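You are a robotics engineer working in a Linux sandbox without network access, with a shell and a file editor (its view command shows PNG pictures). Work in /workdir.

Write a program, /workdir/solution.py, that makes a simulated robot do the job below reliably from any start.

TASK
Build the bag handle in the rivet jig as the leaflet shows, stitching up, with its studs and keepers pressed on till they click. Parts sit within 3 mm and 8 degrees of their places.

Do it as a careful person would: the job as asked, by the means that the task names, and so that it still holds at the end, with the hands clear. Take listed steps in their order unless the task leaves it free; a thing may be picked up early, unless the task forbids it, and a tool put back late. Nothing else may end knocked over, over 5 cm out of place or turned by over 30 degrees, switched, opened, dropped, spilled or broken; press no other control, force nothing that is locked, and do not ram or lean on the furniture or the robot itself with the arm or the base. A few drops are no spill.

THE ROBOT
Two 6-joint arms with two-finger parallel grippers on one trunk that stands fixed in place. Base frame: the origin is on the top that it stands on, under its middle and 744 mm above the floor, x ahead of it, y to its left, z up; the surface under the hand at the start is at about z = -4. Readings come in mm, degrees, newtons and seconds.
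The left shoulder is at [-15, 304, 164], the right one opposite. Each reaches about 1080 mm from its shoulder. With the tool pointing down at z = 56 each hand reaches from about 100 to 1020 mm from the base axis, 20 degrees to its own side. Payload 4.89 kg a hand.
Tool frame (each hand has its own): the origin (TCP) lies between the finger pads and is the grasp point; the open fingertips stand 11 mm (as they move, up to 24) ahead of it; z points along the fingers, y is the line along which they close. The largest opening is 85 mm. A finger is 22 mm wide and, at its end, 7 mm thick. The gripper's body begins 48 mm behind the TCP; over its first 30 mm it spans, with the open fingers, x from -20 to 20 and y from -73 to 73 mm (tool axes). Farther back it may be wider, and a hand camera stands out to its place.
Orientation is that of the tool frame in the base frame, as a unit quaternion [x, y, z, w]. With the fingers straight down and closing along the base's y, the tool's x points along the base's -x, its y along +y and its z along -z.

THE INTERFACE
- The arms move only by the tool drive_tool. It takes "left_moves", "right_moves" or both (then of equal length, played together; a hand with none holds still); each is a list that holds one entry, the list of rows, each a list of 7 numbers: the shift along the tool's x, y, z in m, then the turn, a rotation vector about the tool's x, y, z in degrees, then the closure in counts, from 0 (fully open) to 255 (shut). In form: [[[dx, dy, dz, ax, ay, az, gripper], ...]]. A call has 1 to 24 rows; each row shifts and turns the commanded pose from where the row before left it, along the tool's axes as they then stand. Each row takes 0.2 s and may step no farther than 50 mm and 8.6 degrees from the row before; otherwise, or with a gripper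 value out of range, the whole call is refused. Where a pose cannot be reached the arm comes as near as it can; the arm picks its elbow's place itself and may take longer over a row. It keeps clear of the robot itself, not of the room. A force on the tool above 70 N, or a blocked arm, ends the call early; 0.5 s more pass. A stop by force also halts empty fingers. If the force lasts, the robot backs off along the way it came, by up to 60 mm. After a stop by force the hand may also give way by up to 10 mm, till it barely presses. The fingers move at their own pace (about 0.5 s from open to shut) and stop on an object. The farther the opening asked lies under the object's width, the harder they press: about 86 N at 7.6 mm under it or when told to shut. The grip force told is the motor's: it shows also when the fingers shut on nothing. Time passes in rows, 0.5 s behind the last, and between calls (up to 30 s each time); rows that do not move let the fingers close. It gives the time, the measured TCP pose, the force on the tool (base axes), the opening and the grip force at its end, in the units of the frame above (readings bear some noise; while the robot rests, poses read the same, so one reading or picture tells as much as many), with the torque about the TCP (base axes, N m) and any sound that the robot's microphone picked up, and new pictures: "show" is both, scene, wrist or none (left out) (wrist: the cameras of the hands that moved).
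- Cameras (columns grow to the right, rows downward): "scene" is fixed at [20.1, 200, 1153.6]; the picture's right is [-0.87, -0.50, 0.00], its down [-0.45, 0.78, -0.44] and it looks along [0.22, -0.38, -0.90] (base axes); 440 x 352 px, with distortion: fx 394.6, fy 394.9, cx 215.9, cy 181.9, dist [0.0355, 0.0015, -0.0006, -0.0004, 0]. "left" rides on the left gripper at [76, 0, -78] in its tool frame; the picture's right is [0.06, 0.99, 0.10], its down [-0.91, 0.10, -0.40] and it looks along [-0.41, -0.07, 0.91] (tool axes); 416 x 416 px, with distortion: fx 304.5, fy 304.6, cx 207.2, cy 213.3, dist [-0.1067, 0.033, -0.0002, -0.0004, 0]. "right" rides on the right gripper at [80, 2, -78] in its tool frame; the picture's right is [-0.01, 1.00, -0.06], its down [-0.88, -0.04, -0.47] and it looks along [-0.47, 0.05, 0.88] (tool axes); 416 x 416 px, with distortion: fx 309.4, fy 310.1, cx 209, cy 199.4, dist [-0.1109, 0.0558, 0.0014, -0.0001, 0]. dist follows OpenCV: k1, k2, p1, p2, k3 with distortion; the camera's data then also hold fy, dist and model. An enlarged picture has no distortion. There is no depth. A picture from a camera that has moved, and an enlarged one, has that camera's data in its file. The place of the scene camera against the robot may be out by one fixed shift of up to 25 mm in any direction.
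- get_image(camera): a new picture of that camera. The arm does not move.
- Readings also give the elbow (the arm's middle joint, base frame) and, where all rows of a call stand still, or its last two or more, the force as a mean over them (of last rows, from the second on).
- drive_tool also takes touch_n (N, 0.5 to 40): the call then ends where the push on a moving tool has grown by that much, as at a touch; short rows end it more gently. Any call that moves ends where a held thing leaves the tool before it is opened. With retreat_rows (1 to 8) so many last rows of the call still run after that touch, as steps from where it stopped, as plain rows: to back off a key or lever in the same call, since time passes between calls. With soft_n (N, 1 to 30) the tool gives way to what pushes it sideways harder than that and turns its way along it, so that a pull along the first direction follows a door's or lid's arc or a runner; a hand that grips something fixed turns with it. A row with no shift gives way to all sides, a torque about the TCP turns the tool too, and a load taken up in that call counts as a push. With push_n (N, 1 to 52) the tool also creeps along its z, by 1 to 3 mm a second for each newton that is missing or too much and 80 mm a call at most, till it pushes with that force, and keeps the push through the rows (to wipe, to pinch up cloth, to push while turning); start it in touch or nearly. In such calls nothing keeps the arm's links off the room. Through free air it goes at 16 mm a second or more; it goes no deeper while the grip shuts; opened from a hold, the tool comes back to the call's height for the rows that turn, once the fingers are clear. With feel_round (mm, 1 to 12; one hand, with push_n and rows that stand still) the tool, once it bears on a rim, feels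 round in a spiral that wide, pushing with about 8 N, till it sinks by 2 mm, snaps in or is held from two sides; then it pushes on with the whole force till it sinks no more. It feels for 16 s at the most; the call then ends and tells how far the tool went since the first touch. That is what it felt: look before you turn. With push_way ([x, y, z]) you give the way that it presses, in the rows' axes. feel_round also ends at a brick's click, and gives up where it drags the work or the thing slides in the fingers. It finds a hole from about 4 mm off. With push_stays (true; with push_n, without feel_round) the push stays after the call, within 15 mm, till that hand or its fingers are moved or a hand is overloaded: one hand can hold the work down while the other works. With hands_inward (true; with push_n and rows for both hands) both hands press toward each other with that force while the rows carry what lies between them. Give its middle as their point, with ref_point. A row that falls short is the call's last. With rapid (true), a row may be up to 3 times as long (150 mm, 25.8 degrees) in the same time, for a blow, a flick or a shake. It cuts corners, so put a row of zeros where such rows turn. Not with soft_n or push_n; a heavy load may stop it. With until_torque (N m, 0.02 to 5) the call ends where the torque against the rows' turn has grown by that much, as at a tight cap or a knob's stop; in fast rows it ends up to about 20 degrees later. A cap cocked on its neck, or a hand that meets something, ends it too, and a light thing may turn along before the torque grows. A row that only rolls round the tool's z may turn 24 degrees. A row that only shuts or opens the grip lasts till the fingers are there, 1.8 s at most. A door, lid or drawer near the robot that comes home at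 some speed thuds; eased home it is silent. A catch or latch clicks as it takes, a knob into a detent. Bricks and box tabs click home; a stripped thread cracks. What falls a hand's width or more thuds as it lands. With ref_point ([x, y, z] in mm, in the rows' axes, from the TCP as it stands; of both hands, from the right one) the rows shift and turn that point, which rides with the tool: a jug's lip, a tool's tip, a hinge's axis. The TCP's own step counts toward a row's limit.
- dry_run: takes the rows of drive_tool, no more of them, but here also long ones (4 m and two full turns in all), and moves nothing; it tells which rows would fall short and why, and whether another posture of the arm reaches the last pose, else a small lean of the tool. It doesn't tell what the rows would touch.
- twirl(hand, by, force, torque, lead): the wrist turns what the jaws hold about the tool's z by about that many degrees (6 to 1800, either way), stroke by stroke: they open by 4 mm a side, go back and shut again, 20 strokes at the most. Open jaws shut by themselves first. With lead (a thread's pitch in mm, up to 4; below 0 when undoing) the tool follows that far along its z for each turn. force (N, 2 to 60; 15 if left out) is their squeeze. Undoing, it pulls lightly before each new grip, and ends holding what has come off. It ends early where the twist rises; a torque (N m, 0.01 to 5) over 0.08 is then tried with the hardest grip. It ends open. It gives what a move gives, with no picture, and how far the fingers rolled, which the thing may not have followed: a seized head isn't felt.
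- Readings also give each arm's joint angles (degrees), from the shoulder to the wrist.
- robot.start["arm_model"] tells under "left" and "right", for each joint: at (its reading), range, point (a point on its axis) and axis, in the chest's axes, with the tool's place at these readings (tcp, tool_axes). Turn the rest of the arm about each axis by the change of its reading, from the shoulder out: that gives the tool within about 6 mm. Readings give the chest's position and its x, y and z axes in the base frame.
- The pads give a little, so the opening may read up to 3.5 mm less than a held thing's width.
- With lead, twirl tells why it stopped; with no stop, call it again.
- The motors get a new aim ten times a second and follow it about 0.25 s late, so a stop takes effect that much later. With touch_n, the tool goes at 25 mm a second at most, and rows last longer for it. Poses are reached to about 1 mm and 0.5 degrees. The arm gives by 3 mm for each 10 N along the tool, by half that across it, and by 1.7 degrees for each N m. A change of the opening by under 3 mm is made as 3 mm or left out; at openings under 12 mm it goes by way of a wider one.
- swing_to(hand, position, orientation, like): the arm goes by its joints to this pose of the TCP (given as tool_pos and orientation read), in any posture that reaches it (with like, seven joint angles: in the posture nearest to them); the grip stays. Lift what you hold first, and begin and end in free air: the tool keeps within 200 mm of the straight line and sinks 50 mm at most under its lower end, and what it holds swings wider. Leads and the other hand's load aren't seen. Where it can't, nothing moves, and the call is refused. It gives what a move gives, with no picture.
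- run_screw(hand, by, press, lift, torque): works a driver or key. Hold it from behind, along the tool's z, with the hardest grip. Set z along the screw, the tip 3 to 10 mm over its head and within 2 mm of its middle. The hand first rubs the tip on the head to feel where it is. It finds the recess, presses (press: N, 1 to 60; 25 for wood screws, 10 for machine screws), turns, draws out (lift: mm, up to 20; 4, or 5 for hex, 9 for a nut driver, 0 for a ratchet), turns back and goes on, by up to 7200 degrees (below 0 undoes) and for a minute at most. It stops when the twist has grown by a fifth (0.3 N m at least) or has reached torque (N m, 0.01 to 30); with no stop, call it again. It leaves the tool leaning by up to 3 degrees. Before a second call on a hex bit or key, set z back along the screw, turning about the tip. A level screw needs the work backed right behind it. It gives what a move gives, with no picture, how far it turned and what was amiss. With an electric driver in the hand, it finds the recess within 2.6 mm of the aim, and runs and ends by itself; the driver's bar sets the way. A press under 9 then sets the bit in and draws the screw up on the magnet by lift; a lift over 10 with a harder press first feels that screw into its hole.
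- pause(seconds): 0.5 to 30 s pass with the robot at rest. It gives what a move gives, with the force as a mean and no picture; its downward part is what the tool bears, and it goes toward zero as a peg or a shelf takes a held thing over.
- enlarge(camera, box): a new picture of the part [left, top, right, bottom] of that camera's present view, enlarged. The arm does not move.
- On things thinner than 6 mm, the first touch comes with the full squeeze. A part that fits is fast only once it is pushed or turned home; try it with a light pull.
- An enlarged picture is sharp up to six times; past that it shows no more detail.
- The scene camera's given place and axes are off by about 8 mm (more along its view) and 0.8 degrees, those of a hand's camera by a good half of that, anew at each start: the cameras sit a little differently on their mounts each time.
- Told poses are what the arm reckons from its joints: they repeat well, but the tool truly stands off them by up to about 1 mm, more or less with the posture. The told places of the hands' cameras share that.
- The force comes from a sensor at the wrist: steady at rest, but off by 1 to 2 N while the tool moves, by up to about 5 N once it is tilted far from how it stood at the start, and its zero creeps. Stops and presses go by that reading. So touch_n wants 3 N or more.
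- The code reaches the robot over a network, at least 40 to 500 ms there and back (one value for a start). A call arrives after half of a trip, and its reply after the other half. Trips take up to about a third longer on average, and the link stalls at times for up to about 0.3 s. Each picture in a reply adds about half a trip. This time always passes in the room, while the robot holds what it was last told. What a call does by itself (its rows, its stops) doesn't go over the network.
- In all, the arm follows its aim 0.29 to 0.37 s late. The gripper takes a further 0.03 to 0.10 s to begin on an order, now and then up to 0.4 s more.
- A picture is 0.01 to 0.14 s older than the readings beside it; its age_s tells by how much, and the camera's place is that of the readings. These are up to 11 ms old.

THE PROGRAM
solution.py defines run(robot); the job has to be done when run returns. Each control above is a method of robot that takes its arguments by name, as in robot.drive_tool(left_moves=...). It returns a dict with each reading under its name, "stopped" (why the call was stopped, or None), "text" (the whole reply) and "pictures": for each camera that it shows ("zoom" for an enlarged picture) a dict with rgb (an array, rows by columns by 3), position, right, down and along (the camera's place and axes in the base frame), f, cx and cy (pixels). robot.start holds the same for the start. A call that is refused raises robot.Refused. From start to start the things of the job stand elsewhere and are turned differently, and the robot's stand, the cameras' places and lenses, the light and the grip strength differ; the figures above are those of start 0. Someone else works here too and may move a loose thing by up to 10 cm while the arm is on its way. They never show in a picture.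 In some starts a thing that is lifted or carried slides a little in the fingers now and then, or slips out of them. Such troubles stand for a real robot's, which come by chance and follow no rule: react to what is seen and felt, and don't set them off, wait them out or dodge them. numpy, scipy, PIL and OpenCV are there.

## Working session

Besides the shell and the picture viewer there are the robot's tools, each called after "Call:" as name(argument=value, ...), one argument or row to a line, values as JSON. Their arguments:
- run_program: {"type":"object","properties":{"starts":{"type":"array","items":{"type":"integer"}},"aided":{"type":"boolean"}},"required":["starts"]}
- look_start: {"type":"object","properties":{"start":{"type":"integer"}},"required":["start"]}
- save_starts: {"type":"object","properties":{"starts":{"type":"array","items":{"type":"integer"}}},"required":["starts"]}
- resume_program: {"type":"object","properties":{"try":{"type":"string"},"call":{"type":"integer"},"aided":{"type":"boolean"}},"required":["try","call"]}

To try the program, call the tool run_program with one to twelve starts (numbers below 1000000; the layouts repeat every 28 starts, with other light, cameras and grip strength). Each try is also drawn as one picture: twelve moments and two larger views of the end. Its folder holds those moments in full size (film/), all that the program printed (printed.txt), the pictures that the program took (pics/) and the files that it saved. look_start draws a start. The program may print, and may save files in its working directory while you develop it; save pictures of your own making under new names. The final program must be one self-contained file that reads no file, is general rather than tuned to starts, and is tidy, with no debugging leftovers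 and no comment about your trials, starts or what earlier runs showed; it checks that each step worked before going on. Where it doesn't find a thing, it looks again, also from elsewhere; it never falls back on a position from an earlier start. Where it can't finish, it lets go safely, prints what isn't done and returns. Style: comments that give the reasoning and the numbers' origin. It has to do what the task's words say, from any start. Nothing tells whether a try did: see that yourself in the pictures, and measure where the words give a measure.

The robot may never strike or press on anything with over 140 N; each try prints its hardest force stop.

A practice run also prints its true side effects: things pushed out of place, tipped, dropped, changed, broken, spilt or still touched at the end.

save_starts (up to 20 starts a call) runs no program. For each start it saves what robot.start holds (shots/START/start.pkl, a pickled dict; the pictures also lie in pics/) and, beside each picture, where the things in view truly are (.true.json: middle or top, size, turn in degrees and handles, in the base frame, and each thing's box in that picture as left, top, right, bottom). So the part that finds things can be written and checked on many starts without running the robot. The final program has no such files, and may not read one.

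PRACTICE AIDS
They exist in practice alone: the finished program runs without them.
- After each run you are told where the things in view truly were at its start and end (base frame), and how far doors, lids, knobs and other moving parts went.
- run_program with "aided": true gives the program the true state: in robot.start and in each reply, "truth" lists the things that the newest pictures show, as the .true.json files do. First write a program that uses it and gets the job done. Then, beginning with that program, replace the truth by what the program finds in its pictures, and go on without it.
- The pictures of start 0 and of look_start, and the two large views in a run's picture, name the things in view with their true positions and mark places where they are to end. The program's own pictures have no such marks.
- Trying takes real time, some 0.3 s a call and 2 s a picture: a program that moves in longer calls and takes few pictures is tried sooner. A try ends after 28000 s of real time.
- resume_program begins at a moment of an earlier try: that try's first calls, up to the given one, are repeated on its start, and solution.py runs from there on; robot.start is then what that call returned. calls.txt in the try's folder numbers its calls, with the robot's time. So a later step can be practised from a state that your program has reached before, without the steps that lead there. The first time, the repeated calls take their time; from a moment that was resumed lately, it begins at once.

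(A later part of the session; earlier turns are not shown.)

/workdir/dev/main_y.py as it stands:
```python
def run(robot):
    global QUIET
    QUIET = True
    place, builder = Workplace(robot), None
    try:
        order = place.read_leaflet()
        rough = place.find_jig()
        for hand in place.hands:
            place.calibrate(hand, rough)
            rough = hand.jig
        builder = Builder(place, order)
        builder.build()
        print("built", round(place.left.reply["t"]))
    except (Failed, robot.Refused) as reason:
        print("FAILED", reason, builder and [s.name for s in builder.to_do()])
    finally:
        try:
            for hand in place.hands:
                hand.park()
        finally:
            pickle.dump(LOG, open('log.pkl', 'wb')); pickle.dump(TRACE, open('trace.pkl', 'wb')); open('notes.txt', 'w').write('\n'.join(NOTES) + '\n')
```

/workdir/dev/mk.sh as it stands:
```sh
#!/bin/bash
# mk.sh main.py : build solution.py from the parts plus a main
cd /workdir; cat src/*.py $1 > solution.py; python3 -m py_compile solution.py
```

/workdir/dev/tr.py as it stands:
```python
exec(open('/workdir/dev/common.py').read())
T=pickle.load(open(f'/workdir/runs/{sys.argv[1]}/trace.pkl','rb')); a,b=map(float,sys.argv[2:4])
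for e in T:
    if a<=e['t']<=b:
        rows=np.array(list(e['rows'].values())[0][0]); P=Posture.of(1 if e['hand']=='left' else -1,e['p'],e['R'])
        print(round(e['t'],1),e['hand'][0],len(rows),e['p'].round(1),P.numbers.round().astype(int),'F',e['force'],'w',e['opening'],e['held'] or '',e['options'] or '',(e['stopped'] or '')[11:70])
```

View /workdir/out/a.png

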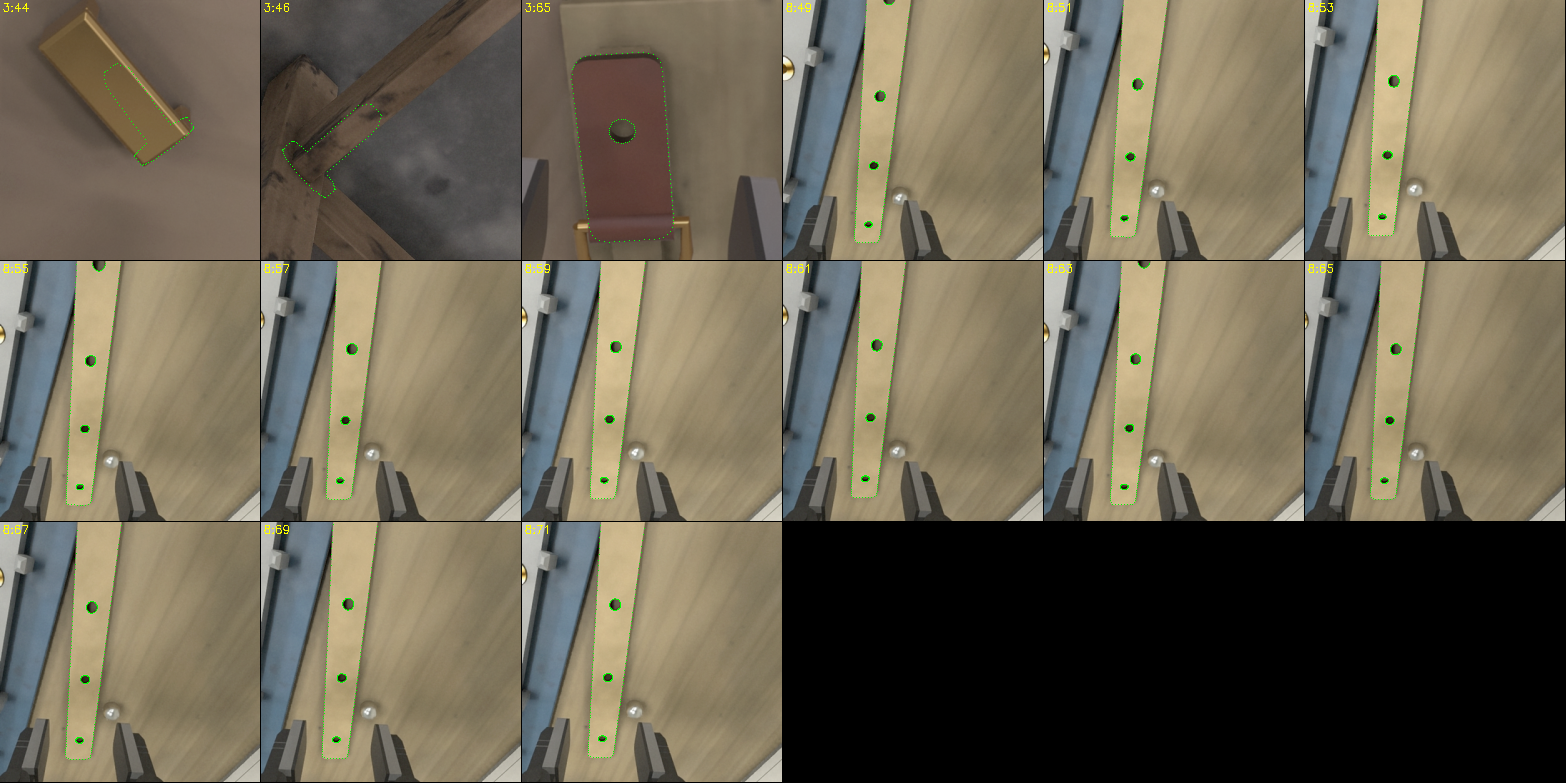

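```bash
cd /workdir && dev/mk.sh dev/main_y.py
```

```text
(no output)
```

Call:
run_program(
  starts=[4,8],
)

```text
start 4: the program ran to its end; ended at 818 s after 494 calls; force stops 0; side effects: none; picture: runs/020_start4/film.png
truly, at the start (base frame, mm): beige lining strip middle [370.0, 411.0, 19.0], turned -1.0 degrees; red core strip middle [370.0, 467.0, 19.0], turned -175.0 degrees; stitched black top strip middle [362.0, 345.0, 19.0], turned 173.0 degrees; brown ring tab middle [205.0, -223.0, 19.0], turned -108.0 degrees; brown ring tab middle [265.0, -243.0, 19.0], turned -108.0 degrees; brass rivet post middle [171.0, 9.0, 9.0], turned 17.0 degrees; brass keeper middle [441.0, -20.0, 5.0], turned -132.0 degrees; silver dome stud middle [164.0, -77.0, 6.0], turned -76.0 degrees; silver dome stud middle [442.0, 214.0, 6.0], turned 57.0 degrees; silver dome stud middle [421.0, -207.0, 6.0], turned -132.0 degrees; leaflet middle [622.0, -63.0, 143.0], turned -94.0 degrees; leather rest middle [366.0, 406.0, 9.0], turned -92.0 degrees
truly, at the end (base frame, mm): beige lining strip middle [274.0, 55.0, 23.0], turned -98.0 degrees; stitched black top strip middle [274.0, 56.0, 30.0], turned 82.0 degrees; brown ring tab middle [254.0, -82.0, 27.0], turned -98.0 degrees; brown ring tab middle [294.0, 192.0, 27.0], turned 82.0 degrees; brass rivet post middle [291.0, 172.0, 28.0], turned 4.0 degrees; brass rivet post middle [267.0, 2.0, 28.0], turned 3.0 degrees; brass rivet post middle [275.0, 55.0, 28.0], turned 116.0 degrees; brass rivet post middle [257.0, -62.0, 28.0], turned 3.0 degrees; brass keeper middle [287.0, 142.0, 29.0], turned -98.0 degrees; brass keeper middle [262.0, -29.0, 29.0], turned -98.0 degrees; silver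 dome stud middle [275.0, 55.0, 38.0], turned 57.0 degrees; silver dome stud middle [282.0, 109.0, 38.0], turned -30.0 degrees; silver dome stud middle [257.0, -62.0, 38.0], turned -155.0 degrees; silver dome stud middle [267.0, 2.0, 38.0], turned 15.0 degrees; silver dome stud middle [291.0, 172.0, 38.0], turned -141.0 degrees; leather rest middle [366.0, 406.0, 9.0], turned -92.0 degrees
built 678

start 8: the program ran to its end; ended at 901 s after 521 calls; force stops 0; side effects: none; picture: runs/020_start8/film.png
truly, at the start (base frame, mm): beige lining strip middle [221.0, 173.0, 9.0], turned -18.0 degrees; red core strip middle [254.0, 297.0, 9.0], turned 177.0 degrees; stitched black top strip middle [241.0, 233.0, 9.0], turned -19.0 degrees; brown ring tab middle [350.0, -461.0, 10.0], turned -82.0 degrees; brown ring tab middle [398.0, -423.0, 10.0], turned -51.0 degrees; brass rivet post middle [460.0, -208.0, 0.0], turned 137.0 degrees; brass rivet post middle [500.0, -280.0, 0.0], turned -118.0 degrees; brass rivet post middle [204.0, -336.0, 0.0], turned 51.0 degrees; brass rivet post middle [389.0, -217.0, 0.0], turned -140.0 degrees; brass rivet post middle [229.0, -370.0, 0.0], turned -110.0 degrees; brass keeper middle [394.0, -159.0, -4.0], turned 53.0 degrees; brass keeper middle [448.0, -135.0, -4.0], turned -98.0 degrees; silver dome stud middle [350.0, -46.0, -3.0], turned -22.0 degrees; silver dome stud middle [214.0, -400.0, -3.0], turned -66.0 degrees; silver dome stud middle [468.0, -341.0, -3.0], turned 70.0 degrees; silver dome stud middle [185.0, -378.0, -3.0], turned -45.0 degrees
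truly, at the end (base frame, mm): beige lining strip middle [261.0, -112.0, 14.0], turned -76.0 degrees; red core strip middle [261.0, -112.0, 18.0], turned 104.0 degrees; stitched black top strip middle [261.0, -112.0, 21.0], turned -76.0 degrees; brown ring tab middle [226.0, 27.0, 18.0], turned 104.0 degrees; brown ring tab middle [296.0, -250.0, 18.0], turned -77.0 degrees; brass keeper middle [240.0, -26.0, 20.0], turned -76.0 degrees; brass keeper middle [283.0, -199.0, 20.0], turned -76.0 degrees; silver dome stud middle [290.0, -231.0, 30.0], turned -131.0 degrees; silver dome stud middle [248.0, -57.0, 30.0], turned -42.0 degrees; silver dome stud middle [275.0, -166.0, 30.0], turned 101.0 degrees; silver dome stud middle [231.0, 7.0, 30.0], turned -41.0 degrees; silver dome stud middle [261.0, -112.0, 30.0], turned 7.0 degrees; tab rest middle [379.0, -440.0, -1.0], turned -51.0 degrees; leather rest middle [236.0, 232.0, -1.0], turned -107.0 degrees
The keeper is not in the fingers; trying again
built 896
```

```bash
cd /workdir && grep -E "border|rests|no way|travel off|no grasp|MISHAP|bumped|set down|heard|top " runs/020_start4/notes.txt | cut -c1-170; echo; python3 dev/tr.py 020_start4 670 900 | cut -c1-170; echo; grep -E "border|rests|no way|travel off|no grasp|bumped" runs/020_start8/notes.txt; grep -A45 MISHAP runs/020_start8/notes.txt | cut -c1-170
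```

```text
border left 734.83 498.5
border right 601.97 488.7
rests [25, 0, 60, -60, 100, -100, 140, -140]
rests [25, 0, 60, -60]
  no way left [   3.15 -231.09   89.58] route
  no way left [   1.76 -231.18   89.58] route
  no way left [   4.42 -230.53   89.58] route
  no way left [   0.43 -230.79   89.58] route
  no way left [   5.42 -229.57   89.58] route
  no way left [  -0.69 -229.96   89.58] route
  no way left [   6.04 -228.32   89.58] route
  no way left [  -1.46 -228.81   89.58] route
  no way left [   6.19 -226.94   89.58] route
  no way left [  -1.79 -227.46   89.58] route
   >> 574.2 the right tool went since the first touch: [-0.1, 0.3, -0.6] | heard: snap | stopped in row 1 (right hand): it sank and bears again, or is held from two sides
  top [ 0.66 -0.6   0.55] [-0.3  0.1  1.3]
   >> 612.7 the left tool went since the first touch: [-0.5, 0.4, -3.9] | heard: snap | stopped in row 1 (left hand): it sank and bears again, or is held from two sides
  top [0.21 0.51 0.86] [-0.9 -0.1  0.4]
   >> 646.9 the left tool went since the first touch: [-0.5, 0.2, -2.5] | heard: snap | stopped in row 1 (left hand): it sank and bears again, or is held from two sides
  top [ 0.25 -0.54  0.76] [-1.1 -0.3  1.8]
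   >> 689.6 the right tool went since the first touch: [0.0, 0.2, -3.1] | heard: snap | stopped in row 1 (right hand): it sank and bears again, or is held from two sides
  top [0.56 0.23 0.65] [ 0.  -0.1  1. ]
   >> 724.5 heard: snap | stopped in row 9 (right hand): touch
  top [0.79 0.27 0.55] [0.1 0.  1.7]
  top [-0.43 -0.53  0.89] [-0.2  0.1  1.2]
   >> 772.6 heard: snap
  top [-0.12 -0.1   0.79] [0.4 0.  1.4]
   >> 811.3 heard: snap

670.4 r 3 [ 334.6 -237.6   32.9] [-10 303 275   0  90  10] F [ 0.3  0.  -0.4] w 14.7 stud  
671.8 r 3 [ 334.2 -236.6   92.3] [-10 301 334   0  90  10] F [ 0.2  0.4 -0.3] w 14.7 stud  
677.6 l 23 [388.1 424.2 336.1] [ 25 298 578   0  90   0] F [-0.9 -0.7  0.2] w 0.0   
683.0 r 22 [281.5 108.8  79.1] [-54 559 321   0  90  12] F [ 0.  -0.3  0.2] w 14.7 stud  
684.9 r 4 [282.3 109.1  67. ] [-54 561 309   0  91  12] F [0.  0.2 0.2] w 14.7 stud {'touch_n': 8} 
687.1 r 9 [282.4 109.2  61.4] [-54 561 303   0  91  12] F [0.1 0.5 0.2] w 14.7 stud {'touch_n': 5} row 8 (right hand): the force on the tool changed by as muc
689.6 r 1 [282.9 109.9  56.8] [-54 561 299   0  91  12] F [0.7 0.1 1.6] w 14.7 stud {'push_n': 8, 'feel_round': 2} row 1 (right hand): it sank and bears again, or is held
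690.8 r 1 [282.7 109.9  56.8] [-54 561 299   0  91  12] F [ 0.  -0.1  0.4] w 22.7   
692.4 r 4 [282.  110.6  81.3] [-54 561 323   0  91  12] F [ 0.   0.  -0.1] w 22.7   
693.4 r 1 [281.4 108.   80.6] [-54 557 323   0  90  12] F [0.1 0.2 0. ] w 22.7   
695.0 r 1 [281.5 108.1  80.6] [-54 557 323   0  90  12] F [ 0.3  0.1 -0.1] w 0.0   
698.1 r 12 [281.9 108.6  68.5] [-54 556 310   0  90  12] F [ 0.  -0.1  1. ] w 0.0  {'touch_n': 4} row 12 (right hand): the force on the tool changed by as mu
700.2 r 6 [282.6 108.5  67.7] [-54 555 310   1  90  12] F [-0.9 -0.5 14.3] w 0.0  {'push_n': 12} 
702.0 r 5 [281.9 107.9 106.9] [-54 556 349   0  90  12] F [ 0.   0.2 -0.2] w 0.0   
705.2 r 11 [ 419.5 -207.9   81.3] [-12 395 323   0  90   2] F [0.1 0.6 0. ] w 33.9   
708.4 r 9 [ 419.6 -206.9   43. ] [-12 397 285   0  90   2] F [0.1 0.  0.6] w 26.9  {'touch_n': 8} 
710.0 r 4 [ 419.6 -207.1   24.7] [-12 397 267   0  90   2] F [0.  0.1 0.4] w 26.9  {'touch_n': 6} 
711.2 r 1 [ 419.6 -207.1   24.6] [-12 395 267   0  90   2] F [-0.1 -0.1  0.6] w 14.4   
712.6 r 3 [ 419.5 -206.9   32.6] [-12 395 275   0  90   2] F [ 0.1 -0.1 -0.6] w 14.4 stud  
714.0 r 3 [ 419.3 -207.2   92.4] [-12 397 334   0  90   2] F [ 0.3  0.2 -0.1] w 14.4 stud  
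719.9 r 23 [290.9 171.6  79.2] [-56 619 321   0  90  54] F [ 0.2 -0.2  0.1] w 14.4 stud  
721.8 r 4 [291.1 171.5  66.7] [-57 622 309   0  90  55] F [0.  0.1 0.1] w 14.4 stud {'touch_n': 8} 
724.5 r 9 [290.6 172.1  57.1] [-57 622 299   0  90  55] F [-1.5  0.1 -0.5] w 14.4 stud {'touch_n': 5} row 9 (right hand): the force on the tool changed by as muc
725.7 r 1 [291.4 171.3  58.2] [-57 621 300   0  90  55] F [0.3 0.5 0.1] w 22.7   
727.3 r 4 [290.9 171.5  81.6] [-57 621 324   0  90  55] F [0.2 0.2 0.2] w 22.7   
728.3 r 1 [290.6 172.1  81.7] [-56 620 324   0  90  55] F [0.  0.3 0.3] w 22.7   
729.5 r 1 [290.6 172.1  81.7] [-56 620 324   0  90  55] F [0.5 0.2 0.4] w 0.0   
732.6 r 12 [291.3 172.1  68.4] [-56 620 310   0  90  55] F [0.1 0.  1.7] w 0.0  {'touch_n': 4} row 12 (right hand): the force on the tool changed by as mu
734.7 r 6 [291.2 172.7  67.9] [-57 620 310   0  90  55] F [-0.4 -0.4 11.6] w 0.0  {'push_n': 12} 
736.5 r 5 [290.  171.8 107.4] [-57 620 349   0  90  55] F [ 0.2 -0.2 -0.1] w 0.0   
740.4 r 14 [137.1  25.4  80.4] [-65 535 301 -24  94  -8] F [ 1.2 -0.2  0.4] w 42.9   
743.9 r 9 [130.2  10.2  46.7] [-65 517 268 -24  93  -8] F [ 1.  -0.5  0.2] w 42.9  {'touch_n': 8} 
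745.5 r 4 [127.9   3.4  29.7] [-65 508 251 -23  94  -7] F [ 0.8 -0.6  0.2] w 42.9  {'touch_n': 6} 
746.7 r 1 [127.7   3.5  29.6] [-65 508 251 -23  94  -8] F [ 1.1 -0.6  0.5] w 31.7   
748.1 r 3 [127.8   3.5  37.9] [-65 508 260 -23  94  -8] F [ 1.4 -0.5 -0.2] w 31.7 keeper  
749.5 r 3 [131.5  14.9  94.5] [-65 523 315 -24  93  -7] F [ 0.8 -0.6 -0.2] w 31.7 keeper  
753.0 r 11 [262.8 -25.7  83.1] [-52 519 305 -21 102 -28] F [ 1.1 -0.1 -0.1] w 31.7 keeper  
755.0 r 5 [261.2 -26.8  64.2] [-52 516 287 -20 101 -27] F [ 0.8 -0.2  0.4] w 31.7 keeper {'touch_n': 8} 
757.7 r 10 [261.5 -26.2  54.2] [-52 517 277 -20 101 -27] F [ 1.2 -0.4  1.1] w 31.7 keeper {'touch_n': 5} row 10 (right hand): the force on the tool changed by as mu
759.5 r 5 [261.5 -27.   53.9] [-52 516 276 -20 101 -27] F [ 1.2 -0.4 11.9] w 31.7 keeper {'push_n': 12} 
761.1 r 1 [261.5 -27.   54.1] [-52 516 276 -20 101 -28] F [ 1.2 -0.6  0.3] w 40.0   
762.7 r 4 [261.9 -19.6  71.2] [-52 523 294 -20 101 -27] F [ 0.9 -0.7 -0.2] w 40.0   
764.1 r 3 [261.8 -30.   72.6] [-45 417 315   0  90 -36] F [0.1 0.1 0.1] w 40.0   
765.3 r 1 [262.  -30.1  72.5] [-45 417 314   0  90 -36] F [0.2 0.1 0.2] w 0.0   
768.5 r 13 [260.8 -31.3  59.2] [-45 416 301   0  90 -36] F [-0.2  0.1  1.2] w 0.0  {'touch_n': 4} row 13 (right hand): the force on the tool changed by as mu
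770.5 r 6 [261.2 -30.4  58.6] [-45 418 301   0  90 -36] F [ 0.3 -1.6 13.6] w 0.0  {'push_n': 12} 
772.6 r 6 [261.2 -30.5  57.1] [-45 417 299   0  90 -36] F [-1.4 -3.6 21.8] w 0.0  {'push_n': 22} 
774.4 r 5 [261.1 -31.1  94. ] [-45 417 336   0  90 -36] F [ 0.4 -0.1 -0.4] w 0.0   
777.0 r 8 [440.6 -20.7  81.7] [-32 536 324   0  90 -15] F [-0.2 -0.1  0. ] w 42.4   
780.4 r 9 [440.6 -21.2  44.9] [-32 536 287   0  90 -16] F [ 0.2 -0.1  0.2] w 42.4  {'touch_n': 8} 
782.0 r 4 [439.5 -21.6  27.6] [-32 534 270   0  90 -16] F [0.3 0.  0.4] w 42.4  {'touch_n': 6} 
783.2 r 1 [439.6 -21.5  27.8] [-32 534 270   0  90 -16] F [0.3 0.  0.5] w 31.7   
784.4 r 2 [439.8 -21.5  35.8] [-32 534 278   0  90 -16] F [0.2 0.1 0.1] w 31.7 keeper  
785.8 r 3 [440.  -21.   94.2] [-32 534 336   0  90 -16] F [ 0.1  0.  -0.1] w 31.7 keeper  
789.4 r 11 [284.9 138.6  82.5] [-54 570 324   3  88 -28] F [0.2 0.3 0.2] w 31.7 keeper  
791.5 r 5 [285.3 138.8  62.6] [-55 576 304   2  89 -27] F [-0.1  0.3  0.3] w 31.7 keeper {'touch_n': 8} 
794.5 r 10 [285.8 139.7  52.4] [-55 578 294   2  89 -27] F [0.  0.3 1.6] w 31.7 keeper {'touch_n': 5} row 10 (right hand): the force on the tool changed by as mu
796.4 r 5 [286.1 140.   52.1] [-55 578 294   2  89 -27] F [-1.8 -2.5 12.6] w 31.7 keeper {'push_n': 12} 
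798.4 r 1 [286.  139.7  52.3] [-55 579 294   2  88 -27] F [-0.1  0.2  0.4] w 40.0   
800.0 r 4 [285.7 138.8  71.8] [-55 577 314   2  89 -27] F [0.2 0.3 0. ] w 40.0   
801.0 r 1 [285.7 139.9  72.5] [-55 588 314   0  90 -27] F [0.1 0.  0.1] w 40.0   
802.2 r 1 [285.6 139.9  72.4] [-55 588 314   0  90 -27] F [ 0.1 -0.1  0.2] w 0.0   
805.3 r 13 [285.8 140.   59.1] [-55 588 301   0  90 -27] F [0.4 0.  1.4] w 0.0  {'touch_n': 4} row 12 (right hand): the force on the tool changed by as mu
807.3 r 6 [285.9 140.2  58.7] [-55 588 301   0  90 -27] F [-0.8 -2.1 11.9] w 0.0  {'push_n': 12} 
809.3 r 6 [285.9 140.4  58.4] [-55 588 300   0  90 -27] F [-2.4 -4.9 21.8] w 0.0  {'push_n': 22} 
811.3 r 6 [286.1 140.1  56.8] [-55 588 299   0  90 -27] F [-5.5 -9.1 36.8] w 0.0  {'push_n': 36} 
813.1 r 5 [286.  139.9  86.6] [-55 588 329   0  90 -27] F [0.3 0.2 0.1] w 0.0   
818.3 r 21 [ 388.4 -423.1  338.4] [ 24 300 580   0  90   0] F [0.2 0.2 0. ] w 0.0   

border left 767.88 481.47
border right 793.2 499.25
rests [25, 0, 60, -60, 100, -100, 140, -140]
rests [25, 0, 60, -60, 100, -100, 140, -140]
  bumped [-0.11  0.47  2.69] [-0.1 -0.5  1.5]
MISHAP the keeper is not in the fingers [299.3 -78.9  78.1] 771.3
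view 89 left [347.61  12.71 315.6 ] 766 t 786.2
hover keeper 0.99 [351.52 -66.38  -8.52] left 0 31.2 0 (180, 0) t 789.7
inspect 90 keeper [351.13 -66.54   4.33] [-0.39 -0.16 12.86] yaw 178.66 slant 179.26 trust 0.4 0.77
hover keeper 0.77 [351.13 -66.54   4.33] left 2 31.2 0 (0, -52) t 793.7
inspect 91 keeper [352.19 -64.41   4.52] [1.06 2.13 0.18] yaw 0.29 slant 179.26 trust 0.77 0.77
  grip [ 0.17 -0.14 -0.04] w 0.91 37.8 [-2.1  2.9 -1.4] [ 1.09  0.24 18.93]
   >> 815.7 stopped in row 21 (left hand): touch
set down keeper [344.54 -40.78  -0.34] 91.82 tilt 36 216 815.7
hover keeper 0.6 [ 394.65 -158.97   -8.52] right 0 31.2 0 (180, 0) t 823.6
inspect 92 keeper [ 403.24 -155.03   -8.52] [ 8.59  3.94 -0.  ] yaw -17.53 slant 0.0 trust 0.06 0.06
hover keeper 0.6 [344.54 -40.78  -2.8 ] left 7 31.2 0 (0, -52) t 834.4
inspect 93 keeper [345.92 -42.48  -1.86] [ 1.37 -1.7   0.93] yaw 0.64 slant 91.89 trust 0.64 0.76
  grip [-0.26 -0.08  0.32] w 0.91 40.2 [-4.1  0.  -1.7] [-1.14 -0.03 27.03]
   >> 857.9 stopped in row 22 (left hand): touch
set down keeper [350.75 -46.81  -5.5 ] 2.13 tilt 36 252 857.9
hover keeper 0.6 [350.94 -46.93  -8.52] left 0 31.2 0 (0, 0) t 863.8
inspect 94 keeper [350.45 -47.4   -8.29] [-0.49 -0.47  0.24] yaw -0.76 slant 0.0 trust 0.89 0.89
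  grip [-0.15 -0.3  -0.26] w 0.91 39.2 [-0.6  0.1  0.7] [ 0.1   0.27 25.89]
held 95 [ 0.61 -0.43 26.14] [ 0.51 -0.42  0.25] [ 0.05  1.93 -0.18] trust 0.87 0.87 w 32.8
held 96 [ 0.61 -0.08 26.16] [-0.01  0.35  0.02] [-0.02  0.27  0.02] trust 0.84 0.84 w 32.8
   >> 881.2 stopped in row 10 (left hand): touch
PLACE keeper [-0.68  0.1   1.79] [-0.9  0.6  1.7]
   >> 883.1 heard: snap
   >> 892.3 stopped in row 13 (left hand): touch
  top [ 0.34 -0.43 -0.74] [-0.4 -0.1  1.5]
  press 12 [ 0.44 -0.53 -0.94] [-2.3  2.2 11.9]
```

```bash
cd /workdir && ls runs | tail -3 && ls runs/020_start8/film && grep -c "heard: snap" runs/020_*/notes.txt && grep -h "^check" runs/020_*/notes.txt | cut -c1-120
```

```text
019_start8
020_start4
020_start8
00_0s.png
01_40s.png
02_62s.png
03_96s.png
04_142s.png
05_222s.png
06_278s.png
07_386s.png
08_536s.png
09_704s.png
10_784s.png
11_901s.png
runs/020_start4/notes.txt:7
runs/020_start8/notes.txt:7
check 33 post [ 0.06 -0.56 -0.23] turn 1.67 1.67 trust 0.85
check 37 post [-0.02 -1.11 -0.18] turn 2.09 2.09 trust 0.8
check 41 post [0.08 0.25 0.08] turn 0.25 0.25 trust 0.9
check 45 post [0.16 0.22 0.13] turn 2.44 2.44 trust 0.92
check 49 post [-0.13  0.11 -0.08] turn 0.6 0.6 trust 0.89
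check 52 post [ 0.05 -0.68 -0.26] turn 1.09 1.09 trust 0.9
check 53 post [ 0.15 -0.64 -0.14] turn 2.76 2.76 trust 0.78
check 54 post [ 0.16  0.03 -0.25] turn 0.11 0.11 trust 0.87
check 55 post [ 0.2   0.18 -0.18] turn 0.11 0.08 trust 0.89
check 56 post [-0.71  0.52 -0.18] turn 0.71 0.71 trust 0.76
check 58 beige [ 0.15 -0.13  0.33] turn 0.22 0.18 trust 0.92
check 62 core [-0.57  0.47 -0.16] turn 0.16 0.16 trust 0.89
check 66 tab [0.26 0.21 0.25] turn 0.26 0.04 trust 0.76
check 70 tab [ 0.31 -0.27  0.3 ] turn 0.04 0.04 trust 0.83
check 74 black [-0.51 -0.04 -0.3 ] turn 0.32 0.15 trust 0.7
check 30 post [-0.06 -1.17 -0.14] turn 2.51 2.51 trust 0.79
check 34 post [-0.1   0.22 -0.35] turn 0.87 0.87 trust 0.8
check 38 post [-0.18 -0.67 -0.06] turn 1.58 1.57 trust 0.88
check 42 post [-0.47 -0.48 -0.25] turn 0.97 0.97 trust 0.89
check 46 post [0.04 0.29 0.12] turn 2.59 2.59 trust 0.89
check 50 beige [-0.08 -0.16  0.09] turn 0.19 0.17 trust 0.9
check 54 core [-0.12  0.22 -0.15] turn 0.12 0.11 trust 0.87
check 58 tab [-0.28  0.63 -0.03] turn 0.33 0.04 trust 0.8
check 63 tab [-0.02  0.04  0.16] turn 0.18 0.01 trust 0.8
check 68 black [-0.21  0.13  0.34] turn 0.23 0.23 trust 0.64
```

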